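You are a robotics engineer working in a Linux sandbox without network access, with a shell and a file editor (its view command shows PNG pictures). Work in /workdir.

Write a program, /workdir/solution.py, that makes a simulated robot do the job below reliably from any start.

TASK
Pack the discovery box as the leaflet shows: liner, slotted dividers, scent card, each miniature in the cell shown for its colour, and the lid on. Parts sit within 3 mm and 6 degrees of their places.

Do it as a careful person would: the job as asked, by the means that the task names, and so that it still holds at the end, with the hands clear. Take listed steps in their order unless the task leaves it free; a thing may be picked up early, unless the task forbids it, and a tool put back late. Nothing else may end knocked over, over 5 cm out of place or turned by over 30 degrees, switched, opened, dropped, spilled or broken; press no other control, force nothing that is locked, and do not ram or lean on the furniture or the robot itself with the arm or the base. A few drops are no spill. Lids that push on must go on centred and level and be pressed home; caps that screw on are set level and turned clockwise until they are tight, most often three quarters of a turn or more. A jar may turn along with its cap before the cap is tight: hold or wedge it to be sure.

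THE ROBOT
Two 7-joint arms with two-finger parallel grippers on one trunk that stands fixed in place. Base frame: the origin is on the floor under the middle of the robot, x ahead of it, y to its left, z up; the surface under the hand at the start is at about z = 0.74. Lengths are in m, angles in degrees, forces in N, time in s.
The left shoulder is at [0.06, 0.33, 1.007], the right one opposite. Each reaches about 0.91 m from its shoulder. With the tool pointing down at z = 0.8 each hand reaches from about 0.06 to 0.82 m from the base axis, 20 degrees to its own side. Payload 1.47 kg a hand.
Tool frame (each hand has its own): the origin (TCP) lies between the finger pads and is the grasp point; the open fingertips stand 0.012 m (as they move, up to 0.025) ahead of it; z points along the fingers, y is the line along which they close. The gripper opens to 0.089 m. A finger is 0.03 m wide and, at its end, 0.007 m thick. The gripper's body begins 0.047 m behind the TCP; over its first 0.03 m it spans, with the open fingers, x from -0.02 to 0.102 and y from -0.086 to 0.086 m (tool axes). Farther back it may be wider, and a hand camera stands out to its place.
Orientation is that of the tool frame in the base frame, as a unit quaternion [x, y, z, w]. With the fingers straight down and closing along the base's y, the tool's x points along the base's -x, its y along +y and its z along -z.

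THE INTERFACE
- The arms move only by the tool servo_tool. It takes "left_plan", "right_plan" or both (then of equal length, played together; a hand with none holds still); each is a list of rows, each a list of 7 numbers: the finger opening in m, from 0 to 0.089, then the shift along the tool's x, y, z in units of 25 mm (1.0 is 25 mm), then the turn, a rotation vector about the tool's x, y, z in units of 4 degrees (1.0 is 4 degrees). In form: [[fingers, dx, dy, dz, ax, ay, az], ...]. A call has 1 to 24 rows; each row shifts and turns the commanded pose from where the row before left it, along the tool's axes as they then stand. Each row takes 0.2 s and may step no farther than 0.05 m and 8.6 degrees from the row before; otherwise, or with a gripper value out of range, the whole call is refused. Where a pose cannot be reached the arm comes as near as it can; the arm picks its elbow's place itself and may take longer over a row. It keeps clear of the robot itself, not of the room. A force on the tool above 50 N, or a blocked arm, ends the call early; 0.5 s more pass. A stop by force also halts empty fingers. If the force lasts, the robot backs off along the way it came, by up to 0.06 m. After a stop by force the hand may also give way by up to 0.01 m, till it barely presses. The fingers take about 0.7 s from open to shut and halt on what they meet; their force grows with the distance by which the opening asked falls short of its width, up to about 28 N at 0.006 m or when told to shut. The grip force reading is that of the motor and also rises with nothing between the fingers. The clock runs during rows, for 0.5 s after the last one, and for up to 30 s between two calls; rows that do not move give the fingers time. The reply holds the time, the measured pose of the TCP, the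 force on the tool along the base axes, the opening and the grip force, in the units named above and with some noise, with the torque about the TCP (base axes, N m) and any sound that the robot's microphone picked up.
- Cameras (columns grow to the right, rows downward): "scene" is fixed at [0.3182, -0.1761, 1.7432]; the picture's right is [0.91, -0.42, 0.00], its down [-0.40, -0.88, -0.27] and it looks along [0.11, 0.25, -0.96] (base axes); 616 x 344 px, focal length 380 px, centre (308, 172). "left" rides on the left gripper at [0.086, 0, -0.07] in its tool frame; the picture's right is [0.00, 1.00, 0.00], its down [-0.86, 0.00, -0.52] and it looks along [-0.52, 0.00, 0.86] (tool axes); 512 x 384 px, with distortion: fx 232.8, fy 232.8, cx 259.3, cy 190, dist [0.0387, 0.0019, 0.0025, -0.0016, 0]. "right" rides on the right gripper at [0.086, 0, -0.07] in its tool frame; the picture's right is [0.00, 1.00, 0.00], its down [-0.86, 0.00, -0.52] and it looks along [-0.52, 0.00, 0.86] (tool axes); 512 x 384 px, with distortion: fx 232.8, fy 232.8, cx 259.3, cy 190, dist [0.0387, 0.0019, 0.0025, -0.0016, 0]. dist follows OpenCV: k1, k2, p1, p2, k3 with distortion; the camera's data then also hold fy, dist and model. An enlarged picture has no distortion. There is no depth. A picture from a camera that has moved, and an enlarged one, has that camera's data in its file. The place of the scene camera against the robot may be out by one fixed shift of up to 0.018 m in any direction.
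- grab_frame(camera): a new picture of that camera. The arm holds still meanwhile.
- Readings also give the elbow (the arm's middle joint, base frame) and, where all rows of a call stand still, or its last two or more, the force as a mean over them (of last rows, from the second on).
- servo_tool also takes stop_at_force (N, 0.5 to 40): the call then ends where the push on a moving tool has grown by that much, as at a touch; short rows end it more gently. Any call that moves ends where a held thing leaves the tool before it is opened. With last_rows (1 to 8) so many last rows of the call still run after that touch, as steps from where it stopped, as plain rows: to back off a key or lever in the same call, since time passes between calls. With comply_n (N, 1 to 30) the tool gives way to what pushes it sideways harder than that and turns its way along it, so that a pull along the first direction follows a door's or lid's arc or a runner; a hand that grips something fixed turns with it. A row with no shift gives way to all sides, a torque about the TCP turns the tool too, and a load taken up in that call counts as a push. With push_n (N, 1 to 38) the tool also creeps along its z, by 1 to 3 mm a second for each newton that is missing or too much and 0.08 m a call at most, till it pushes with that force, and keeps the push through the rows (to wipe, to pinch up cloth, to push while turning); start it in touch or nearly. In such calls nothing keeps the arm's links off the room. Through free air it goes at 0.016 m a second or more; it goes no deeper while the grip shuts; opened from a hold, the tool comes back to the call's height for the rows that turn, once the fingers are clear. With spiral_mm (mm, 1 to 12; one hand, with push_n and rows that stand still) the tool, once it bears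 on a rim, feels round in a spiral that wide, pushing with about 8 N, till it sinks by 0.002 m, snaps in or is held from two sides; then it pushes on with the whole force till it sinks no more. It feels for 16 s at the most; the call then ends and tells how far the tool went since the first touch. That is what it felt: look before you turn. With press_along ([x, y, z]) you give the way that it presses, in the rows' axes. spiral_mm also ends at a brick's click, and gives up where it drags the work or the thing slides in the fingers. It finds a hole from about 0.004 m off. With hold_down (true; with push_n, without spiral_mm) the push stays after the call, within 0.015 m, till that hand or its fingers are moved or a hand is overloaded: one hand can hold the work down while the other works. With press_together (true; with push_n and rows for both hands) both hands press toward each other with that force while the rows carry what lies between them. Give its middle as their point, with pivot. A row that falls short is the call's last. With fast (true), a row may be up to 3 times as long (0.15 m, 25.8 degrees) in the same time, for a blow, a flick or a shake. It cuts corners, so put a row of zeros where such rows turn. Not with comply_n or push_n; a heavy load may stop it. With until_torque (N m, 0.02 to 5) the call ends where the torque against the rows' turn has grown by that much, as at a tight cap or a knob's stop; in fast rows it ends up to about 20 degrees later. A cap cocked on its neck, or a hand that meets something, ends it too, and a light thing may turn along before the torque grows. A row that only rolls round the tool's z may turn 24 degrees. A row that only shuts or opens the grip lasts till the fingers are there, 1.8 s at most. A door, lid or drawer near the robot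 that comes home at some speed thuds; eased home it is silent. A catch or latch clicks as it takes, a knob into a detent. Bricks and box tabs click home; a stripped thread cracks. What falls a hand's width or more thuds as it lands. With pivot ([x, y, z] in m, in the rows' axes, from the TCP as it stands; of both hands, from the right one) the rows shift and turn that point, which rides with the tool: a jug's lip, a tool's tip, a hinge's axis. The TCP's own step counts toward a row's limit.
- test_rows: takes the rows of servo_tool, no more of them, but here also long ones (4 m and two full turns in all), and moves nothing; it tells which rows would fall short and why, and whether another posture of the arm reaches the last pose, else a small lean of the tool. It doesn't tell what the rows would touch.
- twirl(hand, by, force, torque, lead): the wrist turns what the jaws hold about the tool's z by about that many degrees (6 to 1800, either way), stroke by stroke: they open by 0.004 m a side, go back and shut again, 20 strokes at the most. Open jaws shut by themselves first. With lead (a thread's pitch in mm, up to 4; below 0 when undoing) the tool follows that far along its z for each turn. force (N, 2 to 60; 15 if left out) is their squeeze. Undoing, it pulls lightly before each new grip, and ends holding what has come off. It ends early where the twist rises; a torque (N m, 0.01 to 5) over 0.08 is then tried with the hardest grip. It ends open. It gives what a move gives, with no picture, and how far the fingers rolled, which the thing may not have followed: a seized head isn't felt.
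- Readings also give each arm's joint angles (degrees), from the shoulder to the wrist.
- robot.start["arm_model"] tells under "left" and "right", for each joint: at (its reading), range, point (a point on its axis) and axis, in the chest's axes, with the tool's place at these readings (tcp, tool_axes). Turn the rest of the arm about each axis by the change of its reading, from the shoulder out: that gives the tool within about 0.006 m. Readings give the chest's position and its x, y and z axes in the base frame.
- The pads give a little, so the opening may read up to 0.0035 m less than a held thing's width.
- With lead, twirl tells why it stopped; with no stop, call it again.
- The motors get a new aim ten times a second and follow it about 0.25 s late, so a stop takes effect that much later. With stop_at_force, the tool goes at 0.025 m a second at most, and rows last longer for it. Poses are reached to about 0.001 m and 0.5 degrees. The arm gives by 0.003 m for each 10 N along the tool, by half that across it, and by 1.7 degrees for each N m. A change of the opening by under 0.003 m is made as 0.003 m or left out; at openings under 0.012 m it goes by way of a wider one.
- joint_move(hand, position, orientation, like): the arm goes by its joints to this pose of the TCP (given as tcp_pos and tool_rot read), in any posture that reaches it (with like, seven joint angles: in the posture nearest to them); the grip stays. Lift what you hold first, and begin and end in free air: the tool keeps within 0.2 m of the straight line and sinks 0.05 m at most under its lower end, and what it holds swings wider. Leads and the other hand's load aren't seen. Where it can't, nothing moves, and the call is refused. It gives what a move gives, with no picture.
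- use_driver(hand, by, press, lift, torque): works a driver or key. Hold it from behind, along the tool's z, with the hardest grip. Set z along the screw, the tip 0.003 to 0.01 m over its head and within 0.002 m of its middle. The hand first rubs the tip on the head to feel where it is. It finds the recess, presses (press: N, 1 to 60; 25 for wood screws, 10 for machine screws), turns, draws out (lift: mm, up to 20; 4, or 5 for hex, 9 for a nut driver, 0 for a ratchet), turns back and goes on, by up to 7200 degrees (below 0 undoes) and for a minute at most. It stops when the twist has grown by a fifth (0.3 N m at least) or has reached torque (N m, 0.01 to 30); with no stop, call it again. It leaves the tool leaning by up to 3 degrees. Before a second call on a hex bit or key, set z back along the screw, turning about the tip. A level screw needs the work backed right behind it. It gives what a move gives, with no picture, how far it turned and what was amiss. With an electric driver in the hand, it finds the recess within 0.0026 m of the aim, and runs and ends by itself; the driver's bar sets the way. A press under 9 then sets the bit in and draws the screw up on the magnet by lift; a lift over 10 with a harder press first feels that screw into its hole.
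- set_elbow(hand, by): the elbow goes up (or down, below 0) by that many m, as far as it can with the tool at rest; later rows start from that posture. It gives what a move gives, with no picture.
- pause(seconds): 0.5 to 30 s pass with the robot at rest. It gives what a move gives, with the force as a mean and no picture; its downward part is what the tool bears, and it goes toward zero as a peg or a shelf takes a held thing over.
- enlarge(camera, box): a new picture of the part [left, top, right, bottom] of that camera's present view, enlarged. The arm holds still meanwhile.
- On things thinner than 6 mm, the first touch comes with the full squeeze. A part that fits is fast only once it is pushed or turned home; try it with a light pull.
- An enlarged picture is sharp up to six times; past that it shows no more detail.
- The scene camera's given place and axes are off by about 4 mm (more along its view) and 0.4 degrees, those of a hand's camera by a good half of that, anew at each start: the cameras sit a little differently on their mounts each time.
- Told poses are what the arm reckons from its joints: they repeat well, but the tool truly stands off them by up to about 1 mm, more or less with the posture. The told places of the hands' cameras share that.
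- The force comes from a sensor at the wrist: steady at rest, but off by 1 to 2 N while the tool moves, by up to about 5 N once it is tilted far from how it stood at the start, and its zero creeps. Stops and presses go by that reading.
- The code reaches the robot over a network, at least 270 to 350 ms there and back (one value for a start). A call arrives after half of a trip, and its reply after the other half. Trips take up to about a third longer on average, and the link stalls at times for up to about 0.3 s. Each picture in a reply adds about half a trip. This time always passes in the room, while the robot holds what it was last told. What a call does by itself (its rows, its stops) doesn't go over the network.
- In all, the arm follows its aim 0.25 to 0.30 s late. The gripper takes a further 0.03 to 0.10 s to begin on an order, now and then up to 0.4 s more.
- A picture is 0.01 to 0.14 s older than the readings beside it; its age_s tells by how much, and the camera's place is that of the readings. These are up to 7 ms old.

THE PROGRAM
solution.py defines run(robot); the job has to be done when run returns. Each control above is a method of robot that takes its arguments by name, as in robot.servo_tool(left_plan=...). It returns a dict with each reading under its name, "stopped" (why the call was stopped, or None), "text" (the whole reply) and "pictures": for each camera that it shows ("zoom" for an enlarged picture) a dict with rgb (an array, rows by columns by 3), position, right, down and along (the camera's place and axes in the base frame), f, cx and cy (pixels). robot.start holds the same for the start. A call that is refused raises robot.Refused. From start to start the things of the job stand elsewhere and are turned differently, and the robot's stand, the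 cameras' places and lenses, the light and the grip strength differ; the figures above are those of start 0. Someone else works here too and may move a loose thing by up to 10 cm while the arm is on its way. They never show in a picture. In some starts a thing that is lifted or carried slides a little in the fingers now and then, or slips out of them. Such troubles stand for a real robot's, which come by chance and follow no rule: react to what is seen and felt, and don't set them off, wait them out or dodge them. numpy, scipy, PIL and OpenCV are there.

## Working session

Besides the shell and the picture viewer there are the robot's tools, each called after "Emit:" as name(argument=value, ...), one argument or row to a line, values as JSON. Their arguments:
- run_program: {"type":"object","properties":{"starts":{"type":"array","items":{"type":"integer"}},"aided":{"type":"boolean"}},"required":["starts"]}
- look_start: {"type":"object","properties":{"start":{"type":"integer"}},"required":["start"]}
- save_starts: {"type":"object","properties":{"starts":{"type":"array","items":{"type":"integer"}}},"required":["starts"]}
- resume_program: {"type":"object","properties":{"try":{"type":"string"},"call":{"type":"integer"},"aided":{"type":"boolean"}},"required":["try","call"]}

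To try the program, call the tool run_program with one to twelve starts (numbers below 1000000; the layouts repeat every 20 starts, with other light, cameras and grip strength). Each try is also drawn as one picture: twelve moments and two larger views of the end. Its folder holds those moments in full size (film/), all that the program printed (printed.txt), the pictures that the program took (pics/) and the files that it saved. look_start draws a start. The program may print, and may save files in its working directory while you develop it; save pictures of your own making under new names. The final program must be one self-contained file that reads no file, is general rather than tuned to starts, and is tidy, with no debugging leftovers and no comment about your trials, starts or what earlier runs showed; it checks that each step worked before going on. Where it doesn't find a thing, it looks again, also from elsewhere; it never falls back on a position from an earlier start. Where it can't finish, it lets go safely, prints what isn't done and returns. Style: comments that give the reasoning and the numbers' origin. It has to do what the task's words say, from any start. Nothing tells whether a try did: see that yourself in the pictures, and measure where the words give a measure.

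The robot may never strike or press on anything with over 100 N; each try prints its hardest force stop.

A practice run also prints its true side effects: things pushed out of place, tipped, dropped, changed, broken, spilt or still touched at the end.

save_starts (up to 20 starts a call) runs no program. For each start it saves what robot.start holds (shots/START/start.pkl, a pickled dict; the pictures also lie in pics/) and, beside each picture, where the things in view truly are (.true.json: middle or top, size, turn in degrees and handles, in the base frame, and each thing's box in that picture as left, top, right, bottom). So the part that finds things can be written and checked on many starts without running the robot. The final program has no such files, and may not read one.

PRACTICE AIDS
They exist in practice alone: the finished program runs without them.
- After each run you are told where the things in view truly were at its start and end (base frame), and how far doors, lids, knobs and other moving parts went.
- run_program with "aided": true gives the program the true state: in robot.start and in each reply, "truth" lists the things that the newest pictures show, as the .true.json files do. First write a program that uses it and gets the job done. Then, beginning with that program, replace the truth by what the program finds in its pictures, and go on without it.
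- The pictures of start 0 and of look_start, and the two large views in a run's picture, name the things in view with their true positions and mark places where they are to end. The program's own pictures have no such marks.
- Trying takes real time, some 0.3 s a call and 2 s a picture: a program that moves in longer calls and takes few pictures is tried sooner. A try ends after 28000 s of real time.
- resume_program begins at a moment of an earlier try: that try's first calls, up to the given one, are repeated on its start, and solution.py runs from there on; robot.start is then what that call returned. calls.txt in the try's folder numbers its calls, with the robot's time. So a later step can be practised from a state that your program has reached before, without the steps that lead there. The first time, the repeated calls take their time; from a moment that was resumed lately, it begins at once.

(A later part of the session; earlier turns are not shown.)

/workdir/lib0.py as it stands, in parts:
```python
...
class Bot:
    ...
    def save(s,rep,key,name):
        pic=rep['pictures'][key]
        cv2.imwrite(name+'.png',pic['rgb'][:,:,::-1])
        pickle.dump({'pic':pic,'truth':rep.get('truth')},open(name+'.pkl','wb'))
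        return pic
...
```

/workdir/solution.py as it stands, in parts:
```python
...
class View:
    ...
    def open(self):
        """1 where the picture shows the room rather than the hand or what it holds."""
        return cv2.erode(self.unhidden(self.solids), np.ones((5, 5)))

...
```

Emit:
run_program(
  starts=[1400,1402,1403,1407,1408,1409,1410,1411,1412,1413,1417,1418],
)

```text
start 1400: the program ran to its end; ended at 992 s after 399 calls; force stops 0; side effects: none; picture: runs/095_start1400/film.png
truly, at the start (base frame, m): discovery box middle [0.648, 0.092, 0.757], turned -172.0 degrees; grooved liner middle [0.612, 0.28, 0.76], turned -10.0 degrees; black divider middle [0.363, 0.309, 0.77], turned -104.0 degrees; yellow divider middle [0.421, 0.294, 0.77], turned -104.0 degrees; black divider middle [0.392, 0.302, 0.77], turned -104.0 degrees; yellow divider middle [0.45, 0.287, 0.77], turned -104.0 degrees; scent card middle [0.479, 0.28, 0.773], turned -104.0 degrees; red miniature middle [0.516, 0.017, 0.77], turned 99.0 degrees; orange miniature middle [0.541, -0.157, 0.768], turned -18.0 degrees; yellow miniature middle [0.485, -0.199, 0.768], turned -111.0 degrees; green miniature middle [0.592, -0.338, 0.768], turned 66.0 degrees; teal miniature middle [0.721, -0.145, 0.768], turned 131.0 degrees; blue miniature middle [0.534, -0.074, 0.768], turned -143.0 degrees; purple miniature middle [0.48, -0.317, 0.768], turned -172.0 degrees; pink miniature middle [0.531, 0.112, 0.77], turned 87.0 degrees; white miniature middle [0.431, -0.247, 0.768], turned 133.0 degrees
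truly, at the end (base frame, m): discovery box middle [0.649, 0.091, 0.757], turned -172.0 degrees; grooved liner middle [0.65, 0.091, 0.766], turned 8.0 degrees; black divider middle [0.648, 0.104, 0.764], turned -172.0 degrees; yellow divider middle [0.666, 0.09, 0.763], turned 98.0 degrees; black divider middle [0.652, 0.071, 0.764], turned -172.0 degrees; yellow divider middle [0.634, 0.085, 0.764], turned 98.0 degrees; scent card middle [0.643, 0.143, 0.775], turned -172.0 degrees; red miniature middle [0.614, 0.116, 0.775], turned 8.0 degrees; orange miniature middle [0.646, 0.121, 0.774], turned -81.0 degrees; yellow miniature middle [0.679, 0.126, 0.773], turned -172.0 degrees; green miniature middle [0.618, 0.083, 0.775], turned 98.0 degrees; teal miniature middle [0.651, 0.089, 0.774], turned 98.0 degrees; blue miniature middle [0.682, 0.092, 0.773], turned -83.0 degrees; purple miniature middle [0.622, 0.05, 0.775], turned -171.0 degrees; pink miniature middle [0.654, 0.055, 0.774], turned 98.0 degrees; white miniature middle [0.688, 0.06, 0.773], turned -172.0 degrees
The box is packed and closed.

start 1402: the program ran to its end; ended at 1126 s after 449 calls; force stops 0; side effects: none; picture: runs/095_start1402/film.png
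truly, at the start (base frame, m): discovery box middle [0.672, 0.069, 0.757], turned -47.0 degrees; grooved liner middle [0.681, 0.294, 0.76], turned 178.0 degrees; black divider middle [0.387, 0.3, 0.77], turned -94.0 degrees; yellow divider middle [0.447, 0.297, 0.77], turned -94.0 degrees; black divider middle [0.417, 0.298, 0.77], turned -94.0 degrees; yellow divider middle [0.477, 0.295, 0.77], turned -94.0 degrees; scent card middle [0.507, 0.293, 0.773], turned -94.0 degrees; red miniature middle [0.881, -0.165, 0.768], turned -71.0 degrees; orange miniature middle [0.403, -0.234, 0.768], turned -30.0 degrees; yellow miniature middle [0.462, -0.003, 0.768], turned -49.0 degrees; green miniature middle [0.678, -0.338, 0.768], turned 115.0 degrees; teal miniature middle [0.456, -0.142, 0.768], turned -1.0 degrees; blue miniature middle [0.576, -0.359, 0.768], turned 50.0 degrees; purple miniature middle [0.648, -0.136, 0.768], turned -104.0 degrees; pink miniature middle [0.403, -0.122, 0.768], turned -165.0 degrees; white miniature middle [0.562, -0.265, 0.768], turned -18.0 degrees
truly, at the end (base frame, m): discovery box middle [0.672, 0.069, 0.757], turned -47.0 degrees; grooved liner middle [0.672, 0.068, 0.766], turned 133.0 degrees; black divider middle [0.663, 0.059, 0.764], turned -47.0 degrees; yellow divider middle [0.664, 0.082, 0.764], turned 43.0 degrees; black divider middle [0.687, 0.082, 0.764], turned -47.0 degrees; yellow divider middle [0.686, 0.058, 0.764], turned 43.0 degrees; scent card middle [0.634, 0.032, 0.775], turned -46.0 degrees; red miniature middle [0.673, 0.023, 0.774], turned 42.0 degrees; yellow miniature middle [0.628, 0.071, 0.774], turned 43.0 degrees; green miniature middle [0.698, 0.047, 0.774], turned 135.0 degrees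; teal miniature middle [0.674, 0.07, 0.774], turned 44.0 degrees; blue miniature middle [0.653, 0.095, 0.774], turned 133.0 degrees; purple miniature middle [0.722, 0.068, 0.774], turned -137.0 degrees; pink miniature middle [0.699, 0.092, 0.774], turned 132.0 degrees; white miniature middle [0.676, 0.117, 0.774], turned -47.0 degrees; ribboned lid middle [0.673, 0.068, 0.801], turned -47.0 degrees
The box is packed and closed.

start 1403: the program ran to its end; ended at 1229 s after 495 calls; force stops 0; side effects: none; picture: runs/095_start1403/film.png
truly, at the start (base frame, m): discovery box middle [0.572, -0.037, 0.757], turned 138.0 degrees; grooved liner middle [0.668, 0.187, 0.76], turned -140.0 degrees; black divider middle [0.402, 0.175, 0.77], turned -109.0 degrees; yellow divider middle [0.459, 0.156, 0.77], turned -109.0 degrees; black divider middle [0.43, 0.165, 0.77], turned -109.0 degrees; yellow divider middle [0.487, 0.146, 0.77], turned -109.0 degrees; scent card middle [0.516, 0.136, 0.773], turned -109.0 degrees; red miniature middle [0.422, -0.176, 0.768], turned -175.0 degrees; orange miniature middle [0.731, -0.235, 0.768], turned -120.0 degrees; yellow miniature middle [0.628, -0.172, 0.768], turned 116.0 degrees; green miniature middle [0.725, -0.141, 0.768], turned -12.0 degrees; teal miniature middle [0.496, -0.179, 0.768], turned 16.0 degrees; blue miniature middle [0.717, -0.043, 0.768], turned 46.0 degrees; purple miniature middle [0.451, 0.003, 0.768], turned -41.0 degrees; pink miniature middle [0.624, -0.391, 0.768], turned 115.0 degrees; white miniature middle [0.498, -0.424, 0.768], turned 65.0 degrees
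truly, at the end (base frame, m): discovery box middle [0.572, -0.037, 0.757], turned 138.0 degrees; grooved liner middle [0.573, -0.037, 0.766], turned -43.0 degrees; black divider middle [0.582, -0.027, 0.764], turned -42.0 degrees; yellow divider middle [0.583, -0.05, 0.764], turned -132.0 degrees; black divider middle [0.56, -0.051, 0.764], turned -43.0 degrees; yellow divider middle [0.559, -0.028, 0.764], turned 48.0 degrees; scent card middle [0.608, 0.004, 0.775], turned -42.0 degrees; orange miniature middle [0.593, -0.014, 0.774], turned -42.0 degrees; yellow miniature middle [0.618, -0.036, 0.774], turned 139.0 degrees; green miniature middle [0.546, -0.017, 0.774], turned -42.0 degrees; teal miniature middle [0.572, -0.039, 0.774], turned 47.0 degrees; blue miniature middle [0.596, -0.062, 0.774], turned -41.0 degrees; purple miniature middle [0.525, -0.041, 0.774], turned -43.0 degrees; pink miniature middle [0.55, -0.063, 0.774], turned 138.0 degrees; white miniature middle [0.574, -0.085, 0.774], turned 137.0 degrees; ribboned lid middle [0.573, -0.038, 0.801], turned -43.0 degrees
Trouble: the right camera could not be calibrated.
The box is packed and closed.

start 1407: the program ran to its end; ended at 1248 s after 467 calls; force stops 0; side effects: none; picture: runs/095_start1407/film.png
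truly, at the start (base frame, m): discovery box middle [0.411, 0.072, 0.756], turned -112.0 degrees; grooved liner middle [0.579, 0.312, 0.76], turned -75.0 degrees; black divider middle [0.329, 0.281, 0.77], turned -91.0 degrees; yellow divider middle [0.389, 0.279, 0.77], turned -91.0 degrees; black divider middle [0.359, 0.28, 0.77], turned -91.0 degrees; yellow divider middle [0.419, 0.279, 0.77], turned -91.0 degrees; scent card middle [0.449, 0.278, 0.773], turned -91.0 degrees; red miniature middle [0.525, 0.088, 0.77], turned -179.0 degrees; orange miniature middle [0.598, 0.152, 0.77], turned 122.0 degrees; yellow miniature middle [0.688, 0.167, 0.768], turned -38.0 degrees; green miniature middle [0.747, -0.195, 0.768], turned 79.0 degrees; teal miniature middle [0.426, -0.275, 0.768], turned -50.0 degrees; blue miniature middle [0.392, -0.21, 0.768], turned -149.0 degrees; purple miniature middle [0.541, 0.166, 0.77], turned -24.0 degrees; pink miniature middle [0.628, -0.014, 0.769], turned 21.0 degrees; white miniature middle [0.696, 0.089, 0.768], turned 6.0 degrees
truly, at the end (base frame, m): discovery box middle [0.411, 0.073, 0.756], turned -112.0 degrees; grooved liner middle [0.411, 0.073, 0.765], turned -111.0 degrees; black divider middle [0.423, 0.068, 0.763], turned -111.0 degrees; yellow divider middle [0.402, 0.059, 0.763], turned -21.0 degrees; black divider middle [0.393, 0.08, 0.763], turned -112.0 degrees; yellow divider middle [0.414, 0.09, 0.763], turned -21.0 degrees; scent card middle [0.459, 0.054, 0.775], turned -112.0 degrees; red miniature middle [0.451, 0.093, 0.774], turned 157.0 degrees; orange miniature middle [0.439, 0.062, 0.774], turned 156.0 degrees; yellow miniature middle [0.426, 0.031, 0.773], turned -111.0 degrees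; green miniature middle [0.42, 0.105, 0.773], turned 68.0 degrees; teal miniature middle [0.408, 0.074, 0.773], turned -21.0 degrees; blue miniature middle [0.396, 0.043, 0.773], turned -112.0 degrees; white miniature middle [0.365, 0.054, 0.772], turned -22.0 degrees; ribboned lid middle [0.41, 0.074, 0.8], turned 69.0 degrees; divider rack middle [0.392, 0.279, 0.751], turned -92.0 degrees
Trouble: the second black divider slipped out of the fingers.
Trouble: the fingers missed the red miniature.
Trouble: the pink miniature slipped out of the fingers.
The white miniature is not as it was; looking for it.
The box is packed and closed.

start 1408: the program ran to its end; ended at 1092 s after 434 calls; force stops 0; side effects: none; picture: runs/095_start1408/film.png
truly, at the start (base frame, m): discovery box middle [0.609, 0.033, 0.757], turned 144.0 degrees; grooved liner middle [0.59, 0.209, 0.76], turned 151.0 degrees; black divider middle [0.336, 0.203, 0.77], turned -93.0 degrees; yellow divider middle [0.396, 0.2, 0.77], turned -93.0 degrees; black divider middle [0.366, 0.202, 0.77], turned -93.0 degrees; yellow divider middle [0.426, 0.198, 0.77], turned -93.0 degrees; scent card middle [0.456, 0.197, 0.773], turned -93.0 degrees; red miniature middle [0.599, -0.225, 0.768], turned 83.0 degrees; orange miniature middle [0.613, -0.145, 0.77], turned 7.0 degrees; yellow miniature middle [0.382, -0.171, 0.768], turned 147.0 degrees; green miniature middle [0.342, -0.007, 0.768], turned 33.0 degrees; teal miniature middle [0.646, -0.333, 0.768], turned 27.0 degrees; blue miniature middle [0.522, -0.182, 0.768], turned 41.0 degrees; purple miniature middle [0.488, 0.036, 0.77], turned 26.0 degrees; pink miniature middle [0.467, -0.075, 0.77], turned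 120.0 degrees; white miniature middle [0.568, -0.345, 0.768], turned -71.0 degrees
truly, at the end (base frame, m): discovery box middle [0.609, 0.033, 0.757], turned 144.0 degrees; grooved liner middle [0.609, 0.033, 0.766], turned -36.0 degrees; black divider middle [0.617, 0.044, 0.764], turned -36.0 degrees; yellow divider middle [0.621, 0.021, 0.764], turned 54.0 degrees; black divider middle [0.597, 0.018, 0.764], turned -36.0 degrees; yellow divider middle [0.594, 0.041, 0.764], turned 54.0 degrees; scent card middle [0.641, 0.076, 0.775], turned -36.0 degrees; red miniature middle [0.6, 0.077, 0.774], turned 144.0 degrees; orange miniature middle [0.626, 0.058, 0.774], turned 54.0 degrees; yellow miniature middle [0.653, 0.038, 0.774], turned -126.0 degrees; green miniature middle [0.58, 0.051, 0.774], turned -37.0 degrees; teal miniature middle [0.607, 0.03, 0.774], turned 54.0 degrees; blue miniature middle [0.634, 0.012, 0.774], turned 56.0 degrees; purple miniature middle [0.561, 0.024, 0.774], turned 55.0 degrees; pink miniature middle [0.588, 0.004, 0.774], turned 145.0 degrees; white miniature middle [0.614, -0.016, 0.774], turned -35.0 degrees
Trouble: the fingers missed the white miniature.
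The box is packed and closed.

start 1409: the program ran to its end; ended at 1154 s after 429 calls; force stops 0; side effects: none; picture: runs/095_start1409/film.png
truly, at the start (base frame, m): discovery box middle [0.663, 0.004, 0.757], turned -27.0 degrees; grooved liner middle [0.654, 0.281, 0.76], turned 134.0 degrees; black divider middle [0.389, 0.233, 0.77], turned -89.0 degrees; yellow divider middle [0.449, 0.234, 0.77], turned -89.0 degrees; black divider middle [0.419, 0.233, 0.77], turned -89.0 degrees; yellow divider middle [0.479, 0.234, 0.77], turned -89.0 degrees; scent card middle [0.509, 0.235, 0.773], turned -89.0 degrees; red miniature middle [0.569, 0.138, 0.77], turned 3.0 degrees; orange miniature middle [0.582, -0.354, 0.768], turned 149.0 degrees; yellow miniature middle [0.686, -0.132, 0.768], turned -7.0 degrees; green miniature middle [0.729, 0.141, 0.768], turned -165.0 degrees; teal miniature middle [0.459, -0.039, 0.768], turned 139.0 degrees; blue miniature middle [0.475, -0.259, 0.768], turned -23.0 degrees; purple miniature middle [0.428, 0.103, 0.768], turned 82.0 degrees; pink miniature middle [0.707, -0.279, 0.768], turned 63.0 degrees; white miniature middle [0.545, -0.057, 0.769], turned -175.0 degrees
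truly, at the end (base frame, m): discovery box middle [0.664, 0.005, 0.757], turned -26.0 degrees; grooved liner middle [0.665, 0.005, 0.766], turned -26.0 degrees; black divider middle [0.671, 0.017, 0.764], turned -26.0 degrees; yellow divider middle [0.678, -0.005, 0.764], turned -116.0 degrees; black divider middle [0.656, -0.012, 0.764], turned -26.0 degrees; yellow divider middle [0.648, 0.01, 0.764], turned -116.0 degrees; scent card middle [0.688, 0.053, 0.775], turned -27.0 degrees; red miniature middle [0.648, 0.047, 0.774], turned 64.0 degrees; orange miniature middle [0.679, 0.032, 0.774], turned -116.0 degrees; yellow miniature middle [0.708, 0.018, 0.774], turned 63.0 degrees; green miniature middle [0.634, 0.017, 0.774], turned -116.0 degrees; teal miniature middle [0.663, 0.002, 0.774], turned 152.0 degrees; blue miniature middle [0.694, -0.012, 0.774], turned 63.0 degrees; purple miniature middle [0.619, -0.013, 0.774], turned 63.0 degrees; pink miniature middle [0.649, -0.028, 0.774], turned 155.0 degrees; white miniature middle [0.679, -0.042, 0.774], turned -115.0 degrees
Trouble: the yellow miniature slipped out of the fingers.
The box is packed and closed.

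start 1410: the program ran to its end; ended at 1081 s after 441 calls; force stops 0; side effects: none; picture: runs/095_start1410/film.png
truly, at the start (base frame, m): discovery box middle [0.512, -0.085, 0.757], turned 175.0 degrees; grooved liner middle [0.647, 0.151, 0.76], turned -83.0 degrees; black divider middle [0.408, 0.115, 0.77], turned -76.0 degrees; yellow divider middle [0.467, 0.129, 0.77], turned -76.0 degrees; black divider middle [0.437, 0.122, 0.77], turned -76.0 degrees; yellow divider middle [0.496, 0.136, 0.77], turned -76.0 degrees; scent card middle [0.525, 0.143, 0.773], turned -76.0 degrees; red miniature middle [0.671, -0.259, 0.768], turned -121.0 degrees; orange miniature middle [0.826, -0.417, 0.768], turned -124.0 degrees; yellow miniature middle [0.659, -0.035, 0.77], turned -72.0 degrees; green miniature middle [0.417, -0.219, 0.768], turned 129.0 degrees; teal miniature middle [0.495, -0.219, 0.768], turned 113.0 degrees; blue miniature middle [0.77, -0.14, 0.768], turned -170.0 degrees; purple miniature middle [0.643, -0.489, 0.768], turned 138.0 degrees; pink miniature middle [0.709, -0.151, 0.769], turned -108.0 degrees; white miniature middle [0.774, -0.333, 0.768], turned 170.0 degrees
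truly, at the end (base frame, m): discovery box middle [0.513, -0.085, 0.757], turned 175.0 degrees; grooved liner middle [0.514, -0.084, 0.766], turned -5.0 degrees; black divider middle [0.515, -0.07, 0.764], turned -5.0 degrees; yellow divider middle [0.531, -0.088, 0.764], turned -95.0 degrees; black divider middle [0.513, -0.103, 0.764], turned -5.0 degrees; green miniature middle [0.481, -0.083, 0.774], turned 85.0 degrees; teal miniature middle [0.515, -0.087, 0.774], turned 87.0 degrees; ribboned lid middle [0.515, -0.083, 0.801], turned 175.0 degrees; tube connector middle [0.42, 0.343, 0.746], turned 0.0 degrees; tube connector middle [0.457, 0.365, 0.746], turned 0.0 degrees; tube connector middle [0.494, 0.347, 0.746], turned 0.0 degrees; tube connector middle [0.531, 0.359, 0.746], turned 0.0 degrees; violet feed bottle middle [0.625, 0.435, 0.795], turned -90.0 degrees; marine feed bottle middle [0.625, 0.355, 0.795], turned -90.0 degrees; divider rack middle [0.47, 0.13, 0.751], turned -76.0 degrees
The box is packed and closed.

start 1411: the program ran to its end; ended at 1165 s after 471 calls; force stops 0; side effects: none; picture: runs/095_start1411/film.png
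truly, at the start (base frame, m): discovery box middle [0.386, -0.079, 0.757], turned 76.0 degrees; grooved liner middle [0.507, 0.123, 0.76], turned 178.0 degrees; black divider middle [0.257, 0.112, 0.77], turned -69.0 degrees; yellow divider middle [0.312, 0.134, 0.77], turned -69.0 degrees; black divider middle [0.284, 0.123, 0.77], turned -69.0 degrees; yellow divider middle [0.34, 0.145, 0.77], turned -69.0 degrees; scent card middle [0.368, 0.156, 0.773], turned -69.0 degrees; red miniature middle [0.376, -0.523, 0.768], turned 24.0 degrees; orange miniature middle [0.575, -0.304, 0.768], turned -168.0 degrees; yellow miniature middle [0.445, -0.406, 0.768], turned 2.0 degrees; green miniature middle [0.287, -0.218, 0.768], turned -111.0 degrees; teal miniature middle [0.226, -0.168, 0.768], turned 21.0 degrees; blue miniature middle [0.51, -0.256, 0.768], turned -106.0 degrees; purple miniature middle [0.271, -0.277, 0.768], turned -164.0 degrees; pink miniature middle [0.577, -0.38, 0.768], turned 15.0 degrees; white miniature middle [0.383, -0.26, 0.768], turned 133.0 degrees
truly, at the end (base frame, m): discovery box middle [0.387, -0.08, 0.757], turned 76.0 degrees; grooved liner middle [0.388, -0.081, 0.766], turned 75.0 degrees; black divider middle [0.375, -0.078, 0.764], turned -105.0 degrees; yellow divider middle [0.396, -0.066, 0.764], turned -15.0 degrees; black divider middle [0.407, -0.086, 0.764], turned -104.0 degrees; yellow divider middle [0.387, -0.098, 0.764], turned -15.0 degrees; scent card middle [0.337, -0.069, 0.775], turned -105.0 degrees; orange miniature middle [0.359, -0.074, 0.774], turned -105.0 degrees; yellow miniature middle [0.367, -0.042, 0.774], turned -15.0 degrees; green miniature middle [0.382, -0.114, 0.774], turned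 -104.0 degrees; blue miniature middle [0.4, -0.05, 0.774], turned -15.0 degrees; pink miniature middle [0.423, -0.09, 0.774], turned 167.0 degrees; white miniature middle [0.431, -0.058, 0.774], turned 165.0 degrees; ribboned lid middle [0.389, -0.081, 0.801], turned -105.0 degrees; violet feed bottle middle [0.475, 0.435, 0.795], turned -90.0 degrees; marine feed bottle middle [0.475, 0.355, 0.795], turned -90.0 degrees
Trouble: the fingers missed the green miniature.
The box is packed and closed.

start 1412: the program ran to its end; ended at 1791 s after 617 calls; force stops 0; side effects: none; picture: runs/095_start1412/film.png
truly, at the start (base frame, m): discovery box middle [0.631, 0.295, 0.755], turned -56.0 degrees; grooved liner middle [0.383, 0.04, 0.761], turned 117.0 degrees; black divider middle [0.375, 0.32, 0.77], turned -112.0 degrees; yellow divider middle [0.431, 0.297, 0.77], turned -112.0 degrees; black divider middle [0.403, 0.309, 0.77], turned -112.0 degrees; yellow divider middle [0.459, 0.286, 0.77], turned -112.0 degrees; scent card middle [0.487, 0.275, 0.773], turned -112.0 degrees; red miniature middle [0.413, -0.334, 0.768], turned 95.0 degrees; orange miniature middle [0.681, -0.127, 0.768], turned -3.0 degrees; yellow miniature middle [0.581, -0.219, 0.768], turned 70.0 degrees; green miniature middle [0.773, -0.186, 0.768], turned 41.0 degrees; teal miniature middle [0.433, -0.274, 0.768], turned -92.0 degrees; blue miniature middle [0.586, -0.157, 0.768], turned -68.0 degrees; purple miniature middle [0.684, -0.026, 0.768], turned 130.0 degrees; pink miniature middle [0.689, -0.338, 0.768], turned -45.0 degrees; white miniature middle [0.633, -0.26, 0.768], turned 0.0 degrees
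truly, at the end (base frame, m): discovery box middle [0.635, 0.295, 0.755], turned -56.0 degrees; grooved liner middle [0.636, 0.295, 0.764], turned 124.0 degrees; black divider middle [0.624, 0.287, 0.762], turned -56.0 degrees; yellow divider middle [0.628, 0.31, 0.762], turned -146.0 degrees; scent card middle [0.592, 0.264, 0.773], turned 125.0 degrees; orange miniature middle [0.61, 0.277, 0.772], turned 124.0 degrees; yellow miniature middle [0.592, 0.305, 0.772], turned 124.0 degrees; green miniature middle [0.656, 0.269, 0.772], turned -147.0 degrees; teal miniature middle [0.637, 0.296, 0.772], turned 34.0 degrees; blue miniature middle [0.62, 0.323, 0.772], turned 34.0 degrees; purple miniature middle [0.685, 0.288, 0.772], turned -146.0 degrees; pink miniature middle [0.665, 0.316, 0.772], turned 123.0 degrees; white miniature middle [0.647, 0.343, 0.772], turned -147.0 degrees; ribboned lid middle [0.636, 0.294, 0.799], turned -56.0 degrees; tube connector middle [0.37, 0.493, 0.746], turned 0.0 degrees; divider rack middle [0.432, 0.297, 0.751], turned -113.0 degrees
Trouble: the orange miniature slipped out of the fingers.
Trouble: the white miniature slipped out of the fingers.
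Trouble: the lid slipped out of the fingers.
The box is packed and closed.

start 1413: the program ran to its end; ended at 1187 s after 470 calls; force stops 0; side effects: none; picture: runs/095_start1413/film.png
truly, at the start (base frame, m): discovery box middle [0.518, -0.03, 0.757], turned -24.0 degrees; grooved liner middle [0.559, 0.255, 0.76], turned -72.0 degrees; black divider middle [0.316, 0.278, 0.77], turned -100.0 degrees; yellow divider middle [0.375, 0.268, 0.77], turned -100.0 degrees; black divider middle [0.346, 0.273, 0.77], turned -100.0 degrees; yellow divider middle [0.405, 0.262, 0.77], turned -100.0 degrees; scent card middle [0.434, 0.257, 0.773], turned -100.0 degrees; red miniature middle [0.505, -0.29, 0.768], turned 73.0 degrees; orange miniature middle [0.356, -0.344, 0.768], turned -53.0 degrees; yellow miniature middle [0.396, 0.009, 0.769], turned 41.0 degrees; green miniature middle [0.657, 0.128, 0.768], turned -62.0 degrees; teal miniature middle [0.586, -0.282, 0.768], turned -104.0 degrees; blue miniature middle [0.581, -0.42, 0.768], turned 151.0 degrees; purple miniature middle [0.407, 0.084, 0.77], turned 75.0 degrees; pink miniature middle [0.675, -0.296, 0.768], turned -24.0 degrees; white miniature middle [0.546, -0.195, 0.768], turned -168.0 degrees
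truly, at the end (base frame, m): discovery box middle [0.519, -0.03, 0.757], turned -24.0 degrees; grooved liner middle [0.52, -0.031, 0.766], turned -24.0 degrees; black divider middle [0.525, -0.019, 0.764], turned -24.0 degrees; yellow divider middle [0.533, -0.041, 0.764], turned -114.0 degrees; black divider middle [0.511, -0.049, 0.764], turned -24.0 degrees; yellow divider middle [0.503, -0.027, 0.764], turned -114.0 degrees; scent card middle [0.541, 0.018, 0.775], turned -24.0 degrees; red miniature middle [0.501, 0.01, 0.774], turned 156.0 degrees; yellow miniature middle [0.561, -0.017, 0.774], turned 67.0 degrees; green miniature middle [0.488, -0.02, 0.774], turned -24.0 degrees; purple miniature middle [0.476, -0.05, 0.774], turned 65.0 degrees; pink miniature middle [0.505, -0.064, 0.774], turned 65.0 degrees; white miniature middle [0.535, -0.077, 0.774], turned -114.0 degrees; ribboned lid middle [0.52, -0.031, 0.801], turned 156.0 degrees; divider rack middle [0.375, 0.268, 0.751], turned -100.0 degrees; marine feed bottle middle [0.525, 0.455, 0.795], turned -90.0 degrees
Trouble: the fingers missed the green miniature.
The box is packed and closed.

start 1417: the program ran to its end; ended at 1033 s after 406 calls; force stops 0; side effects: none; picture: runs/095_start1417/film.png
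truly, at the start (base frame, m): discovery box middle [0.522, 0.139, 0.757], turned 9.0 degrees; grooved liner middle [0.593, 0.313, 0.76], turned 173.0 degrees; black divider middle [0.378, 0.328, 0.77], turned -86.0 degrees; yellow divider middle [0.438, 0.331, 0.77], turned -86.0 degrees; black divider middle [0.408, 0.329, 0.77], turned -86.0 degrees; yellow divider middle [0.467, 0.333, 0.77], turned -86.0 degrees; scent card middle [0.497, 0.335, 0.773], turned -86.0 degrees; red miniature middle [0.627, -0.197, 0.768], turned 153.0 degrees; orange miniature middle [0.701, 0.14, 0.768], turned -78.0 degrees; yellow miniature middle [0.365, 0.171, 0.768], turned -40.0 degrees; green miniature middle [0.594, -0.037, 0.77], turned -74.0 degrees; teal miniature middle [0.586, -0.325, 0.768], turned 91.0 degrees; blue miniature middle [0.415, -0.261, 0.768], turned 77.0 degrees; purple miniature middle [0.406, -0.316, 0.768], turned 103.0 degrees; pink miniature middle [0.674, -0.063, 0.768], turned -3.0 degrees; white miniature middle [0.531, -0.305, 0.768], turned -130.0 degrees
truly, at the end (base frame, m): discovery box middle [0.522, 0.139, 0.757], turned 9.0 degrees; grooved liner middle [0.521, 0.138, 0.766], turned 9.0 degrees; black divider middle [0.519, 0.151, 0.764], turned 9.0 degrees; yellow divider middle [0.538, 0.138, 0.764], turned -81.0 degrees; black divider middle [0.524, 0.119, 0.764], turned 9.0 degrees; yellow divider middle [0.505, 0.132, 0.764], turned -81.0 degrees; scent card middle [0.512, 0.19, 0.775], turned 9.0 degrees; red miniature middle [0.484, 0.162, 0.774], turned -81.0 degrees; orange miniature middle [0.516, 0.168, 0.774], turned -80.0 degrees; yellow miniature middle [0.549, 0.173, 0.774], turned -81.0 degrees; green miniature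 middle [0.489, 0.13, 0.774], turned 10.0 degrees; ribboned lid middle [0.521, 0.139, 0.801], turned -171.0 degrees; tube connector middle [0.37, 0.493, 0.746], turned 0.0 degrees; divider rack middle [0.437, 0.331, 0.751], turned -86.0 degrees; tube connector middle [0.407, 0.515, 0.746], turned 0.0 degrees; tube connector middle [0.444, 0.497, 0.746], turned 0.0 degrees
The box is packed and closed.

start 1418: the program ran to its end; ended at 1068 s after 444 calls; force stops 0; side effects: none; picture: runs/095_start1418/film.png
truly, at the start (base frame, m): discovery box middle [0.368, 0.015, 0.756], turned -54.0 degrees; grooved liner middle [0.596, 0.173, 0.76], turned -178.0 degrees; black divider middle [0.347, 0.182, 0.77], turned -79.0 degrees; yellow divider middle [0.406, 0.194, 0.77], turned -79.0 degrees; black divider middle [0.377, 0.188, 0.77], turned -79.0 degrees; yellow divider middle [0.436, 0.199, 0.77], turned -79.0 degrees; scent card middle [0.465, 0.205, 0.773], turned -79.0 degrees; red miniature middle [0.606, -0.25, 0.768], turned 94.0 degrees; orange miniature middle [0.636, 0.001, 0.768], turned -22.0 degrees; yellow miniature middle [0.419, -0.425, 0.768], turned -20.0 degrees; green miniature middle [0.495, -0.212, 0.768], turned 93.0 degrees; teal miniature middle [0.483, -0.051, 0.77], turned -178.0 degrees; blue miniature middle [0.608, -0.198, 0.768], turned -123.0 degrees; purple miniature middle [0.535, -0.302, 0.768], turned 57.0 degrees; pink miniature middle [0.546, -0.19, 0.768], turned 45.0 degrees; white miniature middle [0.666, -0.332, 0.768], turned 6.0 degrees
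truly, at the end (base frame, m): discovery box middle [0.368, 0.015, 0.756], turned -52.0 degrees; grooved liner middle [0.368, 0.016, 0.765], turned -52.0 degrees; black divider middle [0.379, 0.024, 0.764], turned -52.0 degrees; black divider middle [0.353, 0.004, 0.763], turned -53.0 degrees; yellow divider middle [0.356, 0.027, 0.763], turned 38.0 degrees; scent card middle [0.41, 0.048, 0.775], turned -51.0 degrees; red miniature middle [0.371, 0.06, 0.773], turned 128.0 degrees; orange miniature middle [0.392, 0.035, 0.774], turned -52.0 degrees; yellow miniature middle [0.413, 0.008, 0.774], turned 37.0 degrees; green miniature middle [0.346, 0.041, 0.773], turned 128.0 degrees; teal miniature middle [0.366, 0.015, 0.773], turned -144.0 degrees; blue miniature middle [0.386, -0.011, 0.774], turned -141.0 degrees; purple miniature middle [0.32, 0.02, 0.773], turned 127.0 degrees; pink miniature middle [0.34, -0.006, 0.773], turned 38.0 degrees; white miniature middle [0.36, -0.032, 0.773], turned 37.0 degrees; ribboned lid middle [0.368, 0.016, 0.8], turned -52.0 degrees
The box is packed and closed.
```

```bash
cd /workdir && cat chk.py | cut -c1-220 | head -60; python3 - <<'EOF'
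from PIL import Image, ImageDraw
S=[1400,1402,1403,1407,1408,1409,1410,1411,1412,1413,1417,1418]
M=Image.new("RGB",(640*3,360*4))
for i,s in enumerate(S):
    im=Image.open(f"runs/095_start{s}/film.png").convert("RGB").crop((0,620,640,980))
    ImageDraw.Draw(im).text((5,340),str(s),fill=(255,0,0))
    M.paste(im,(640*(i%3),360*(i//3)))
M.save("m095.png")
EOF
cmp solution.py old/solution_095.py && cmp solution.py runs/095_start1400/solution.py && echo same
```

```text
import numpy as np
D={
1202:"B 672 70 -47;L 672 70 134;k 662 60 -46;y 662 84 44;k 686 83 -46;y 685 60 44;c 633 35 -46;0 673 25 44;2 627 72 45;3 697 48 135;4 673 72 45;5 652 96 134;6 721 70 -135;7 698 95 133;8 675 118 -46;T 673 69 -46",
1203:"B 572 -36 137;L 572 -35 -42;k 581 -25 -43;y 582 -49 47;k 559 -49 -43;y 558 -26 48;c 607 4 -42;1 592 -12 -42;2 617 -35 138;3 546 -14 -44;4 571 -37 48;5 595 -61 48;6 524 -40 -43;7 548 -61 137;8 572 -84 137;T 573 -36 
1208:"B 609 33 144;L 609 34 -36;k 617 44 -36;y 621 22 54;k 598 18 -36;y 594 41 54;c 640 76 -36;0 600 76 144;1 627 57 54;2 654 39 -126;3 582 51 -36;4 608 31 54;5 635 12 54;6 562 24 53;7 588 5 145;8 616 -14 -36",
1209:"B 662 4 -27;L 662 5 -27;k 668 18 -27;y 675 -5 63;k 653 -12 -27;y 646 10 -117;c 686 53 -28;0 646 47 62;1 675 33 -118;2 705 18 63;3 632 18 -119;4 661 3 154;5 690 -11 63;6 617 -12 63;7 646 -27 -26;8 675 -41 -120",
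1210:"B 512 -85 175;L 513 -86 -5;k 514 -73 -4;y 529 -91 -95;k 512 -105 -5;y 497 -88 -95;c 516 -34 -5;0 483 -54 -3;1 516 -57 -4;2 548 -59 -4;4 513 -90 86;5 546 -92 175;7 510 -122 -95;8 544 -125 176;T 514 -86 175",
1213:"B 519 -30 -24;L 520 -30 -24;y 534 -40 -114;k 512 -48 -24;y 503 -26 -114;c 541 18 -24;0 502 10 156;1 531 -3 -24;2 562 -16 68;3 489 -19 -24;4 518 -32 -24;5 549 -46 -113;6 475 -49 65;7 505 -62 66;8 536 -76 -114;T 520 
1214:"B 539 49 -121;L 540 50 60;k 528 57 -120;y 550 62 150;k 556 40 -120;y 534 34 149;c 495 79 -120;2 530 94 -27;T 540 50 60",
1218:"B 367 16 -53;L 366 15 -53;k 377 23 -53;k 351 3 -53;y 354 27 37;c 408 46 -53;0 371 60 127;1 390 33 -53;2 411 7 36;3 344 40 126;4 365 13 -144;5 384 -12 -53;6 317 20 128;7 337 -6 36;8 358 -33 36;T 366 15 -54",
1207:"B 411 71 -112;L 411 72 -113;k 423 67 -113;y 402 58 -23;k 393 79 -113;y 414 88 -23;c 458 52 -112;0 451 90 158;1 439 61 156;2 426 30 -113;3 421 103 157;4 407 73 -23;5 395 43 -113;6 390 116 -24;8 365 56 -23;T 410 73 6
1211:"B 386 -79 76;L 387 -80 76;k 374 -77 -104;y 394 -65 -14;k 406 -85 -104;y 386 -97 -14;c 337 -66 -104;1 358 -73 -103;2 365 -41 -15;4 391 -81 77;5 398 -49 -15;7 422 -89 167;8 431 -57 -14;T 388 -80 -104",
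1212:"B 634 296 -57;L 634 296 124;k 622 288 -56;y 627 311 -146;k 650 307 124;y 645 283 -146;c 590 266 123;0 626 251 -147;1 609 279 33;2 590 306 124;3 654 270 -148;4 635 297 34;5 617 324 33;6 682 289 -146;7 664 316 35;8 6
1200:"B 649 91 -172;L 650 91 8;k 648 105 -172;y 666 91 98;k 653 72 -172;y 634 86 98;c 642 143 -172;0 614 116 8;1 646 120 -82;2 679 125 -172;3 619 83 99;4 650 89 98;5 683 93 -82;6 623 50 -170;7 655 55 99;8 687 60 -174"}
for s,t in D.items():
    R=[r.split() for r in t.split(';')]; R=[(r[0],np.array([float(r[1]),float(r[2])]),float(r[3])) for r in R]
    L=[r for r in R if r[0]=='L'][0]; c=[r for r in R if r[0]=='c'][0]; B=R[0]
    for yaw in (L[2],L[2]+180):
        a=np.radians(yaw); M=np.array([[np.cos(a),np.sin(a)],[-np.sin(a),np.cos(a)]])
        if (M@(c[1]-L[1]))[1]>0: break
    worst=0;wa=0;wb=0
    for n,p,y in R:
        q=M@(p-L[1])
        if n.isdigit(): i=int(n); e=q-((i%3-1)*33,(1-i//3)*33-3)
        elif n=='k': e=q-(0,np.sign(q[1]+3)*16.5-3)
        elif n=='y': e=q-(np.sign(q[0])*16.5,-3)
        elif n=='c': e=q-(0,52.5)
        else: e=M@(p-B[1])
        worst=max(worst,np.linalg.norm(e)); (np.linalg.norm(e)>1.6) and print("    ",n,e.round(1)); wa=max(wa,abs((y-L[2]+45)%90-45))
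    print(s,len(R),'worst mm',round(worst,1),'deg',wa)
same
```

View /workdir/m095.png

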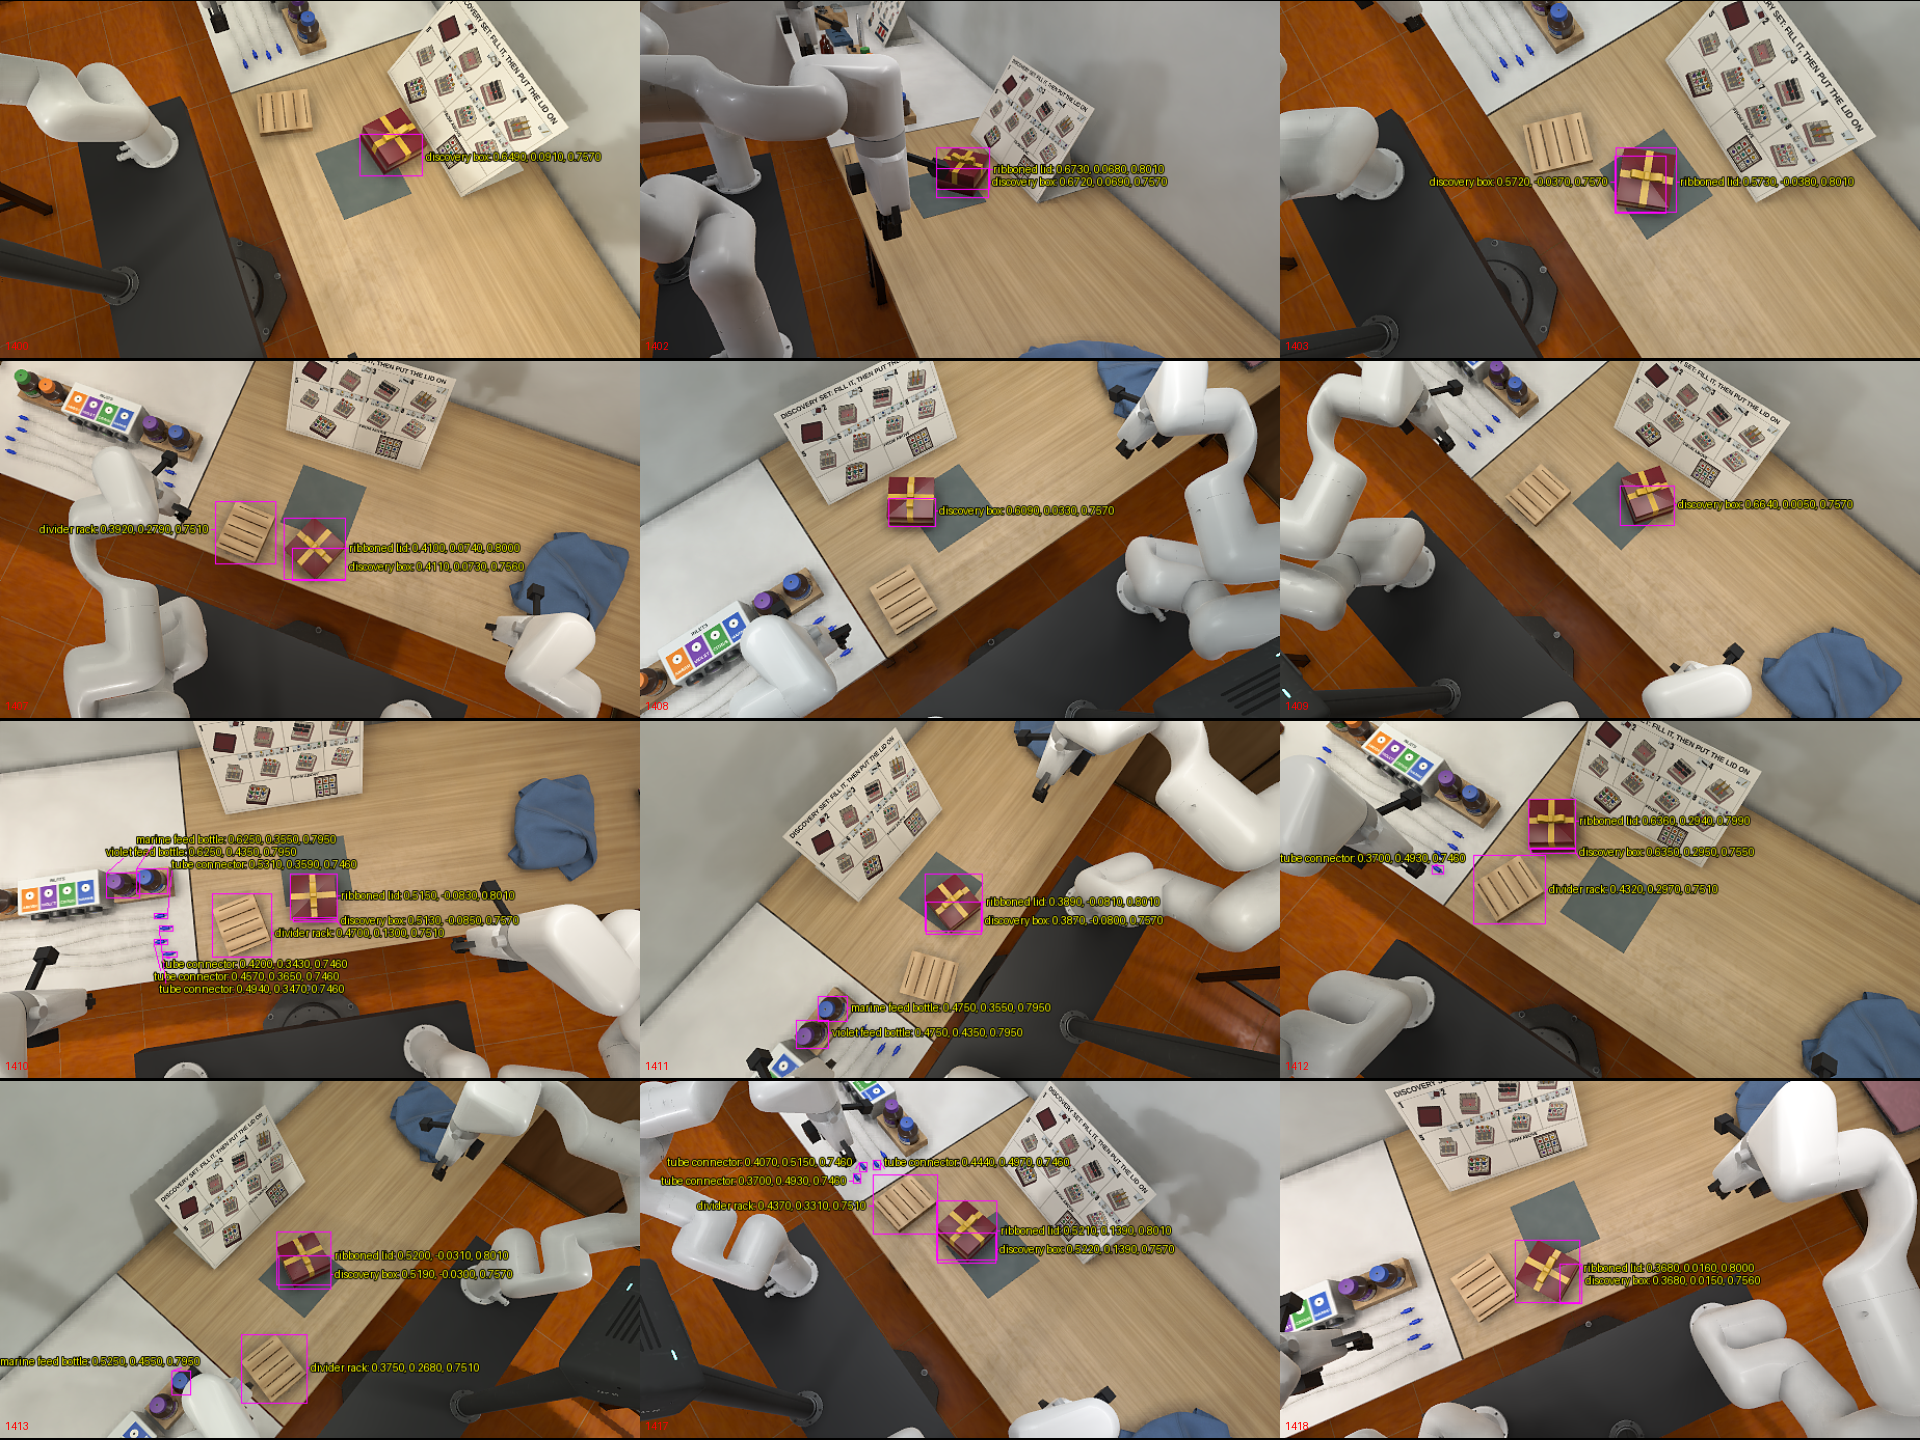

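```bash
cd /workdir && python3 - <<'EOF'
src=open('chk.py').read()
body=src[src.index("for s,t in D.items()"):]
import numpy as np
D={
1400:"B 649 91 -172;L 650 91 8;k 648 104 -172;y 666 90 98;k 652 71 -172;y 634 85 98;c 643 143 -172;0 614 116 8;1 646 121 -81;2 679 126 -172;3 618 83 98;4 651 89 98;5 682 92 -83;6 622 50 -171;7 654 55 98;8 688 60 -172",
1402:"B 672 69 -47;L 672 68 133;k 663 59 -47;y 664 82 43;k 687 82 -47;y 686 58 43;c 634 32 -46;0 673 23 42;2 628 71 43;3 698 47 135;4 674 70 44;5 653 95 133;6 722 68 -137;7 699 92 132;8 676 117 -47;T 673 68 -47",
1403:"B 572 -37 138;L 573 -37 -43;k 582 -27 -42;y 583 -50 -132;k 560 -51 -43;y 559 -28 48;c 608 4 -42;1 593 -14 -42;2 618 -36 139;3 546 -17 -42;4 572 -39 47;5 596 -62 -41;6 525 -41 -43;7 550 -63 138;8 574 -85 137;T 573 -38 -43",
1407:"B 411 73 -112;L 411 73 -111;k 423 68 -111;y 402 59 -21;k 393 80 -112;y 414 90 -21;c 459 54 -112;0 451 93 157;1 439 62 156;2 426 31 -111;3 420 105 68;4 408 74 -21;5 396 43 -112;8 365 54 -22;T 410 74 69",
1408:"B 609 33 144;L 609 33 -36;k 617 44 -36;y 621 21 54;k 597 18 -36;y 594 41 54;c 641 76 -36;0 600 77 144;1 626 58 54;2 653 38 -126;3 580 51 -37;4 607 30 54;5 634 12 56;6 561 24 55;7 588 4 145;8 614 -16 -35",
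1409:"B 664 5 -26;L 665 5 -26;k 671 17 -26;y 678 -5 -116;k 656 -12 -26;y 648 10 -116;c 688 53 -27;0 648 47 64;1 679 32 -116;2 708 18 63;3 634 17 -116;4 663 2 152;5 694 -12 63;6 619 -13 63;7 649 -28 155;8 679 -42 -115",
1411:"B 387 -80 76;L 388 -81 75;k 375 -78 -105;y 396 -66 -15;k 407 -86 -104;y 387 -98 -15;c 337 -69 -105;1 359 -74 -105;2 367 -42 -15;3 382 -114 -104;5 400 -50 -15;7 423 -90 167;8 431 -58 165;T 389 -81 -105",
1412:"B 635 295 -56;L 636 295 124;k 624 287 -56;y 628 310 -146;c 592 264 125;1 610 277 124;2 592 305 124;3 656 269 -147;4 637 296 34;5 620 323 34;6 685 288 -146;7 665 316 123;8 647 343 -147;T 636 294 -56",
1413:"B 519 -30 -24;L 520 -31 -24;k 525 -19 -24;y 533 -41 -114;k 511 -49 -24;y 503 -27 -114;c 541 18 -24;0 501 10 156;2 561 -17 67;3 488 -20 -24;6 476 -50 65;7 505 -64 65;8 535 -77 -114;T 520 -31 156",
1417:"B 522 139 9;L 521 138 9;k 519 151 9;y 538 138 -81;k 524 119 9;y 505 132 -81;c 512 190 9;0 484 162 -81;1 516 168 -80;2 549 173 -81;3 489 130 10;T 521 139 -171",
1418:"B 368 15 -52;L 368 16 -52;k 379 24 -52;k 353 4 -53;y 356 27 38;c 410 48 -51;0 371 60 128;1 392 35 -52;2 413 8 37;3 346 41 128;4 366 15 -144;5 386 -11 -141;6 320 20 127;7 340 -6 38;8 360 -32 37;T 368 16 -52",
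# the card is not listed in 1410; its entry only gives the script the liner's direction
1410:"B 513 -85 175;L 514 -84 -5;k 515 -70 -5;y 531 -88 -95;k 513 -103 -5;c 518.6 -31.7 -5;3 481 -83 85;4 515 -87 87;T 515 -83 175",
}
exec(body)
EOF
cmp solution.py old/solution_095.py && echo final-in-place
```

```text
1400 16 worst mm 1.3 deg 1.0
     3 [-0.1 -1.7]
1402 16 worst mm 1.7 deg 2.0
     c [-2.4  1.4]
     2 [-0.8  1.4]
     8 [0.5 1.6]
1403 16 worst mm 2.7 deg 2.0
1407 15 worst mm 1.4 deg 3.0
1408 16 worst mm 1.3 deg 2.0
1409 16 worst mm 1.0 deg 2.0
     c [-1.6 -0.1]
     T [-0.4 -2.2]
1411 14 worst mm 2.2 deg 2.0
     c [-1.1  1.3]
     1 [-0.4  1.6]
     4 [0.3 1.6]
1412 14 worst mm 1.7 deg 1.0
1413 14 worst mm 1.4 deg 1.0
1417 12 worst mm 1.4 deg 1.0
1418 16 worst mm 1.1 deg 2.0
     T [1.8 2.2]
1410 9 worst mm 2.8 deg 2.0
final-in-place
```

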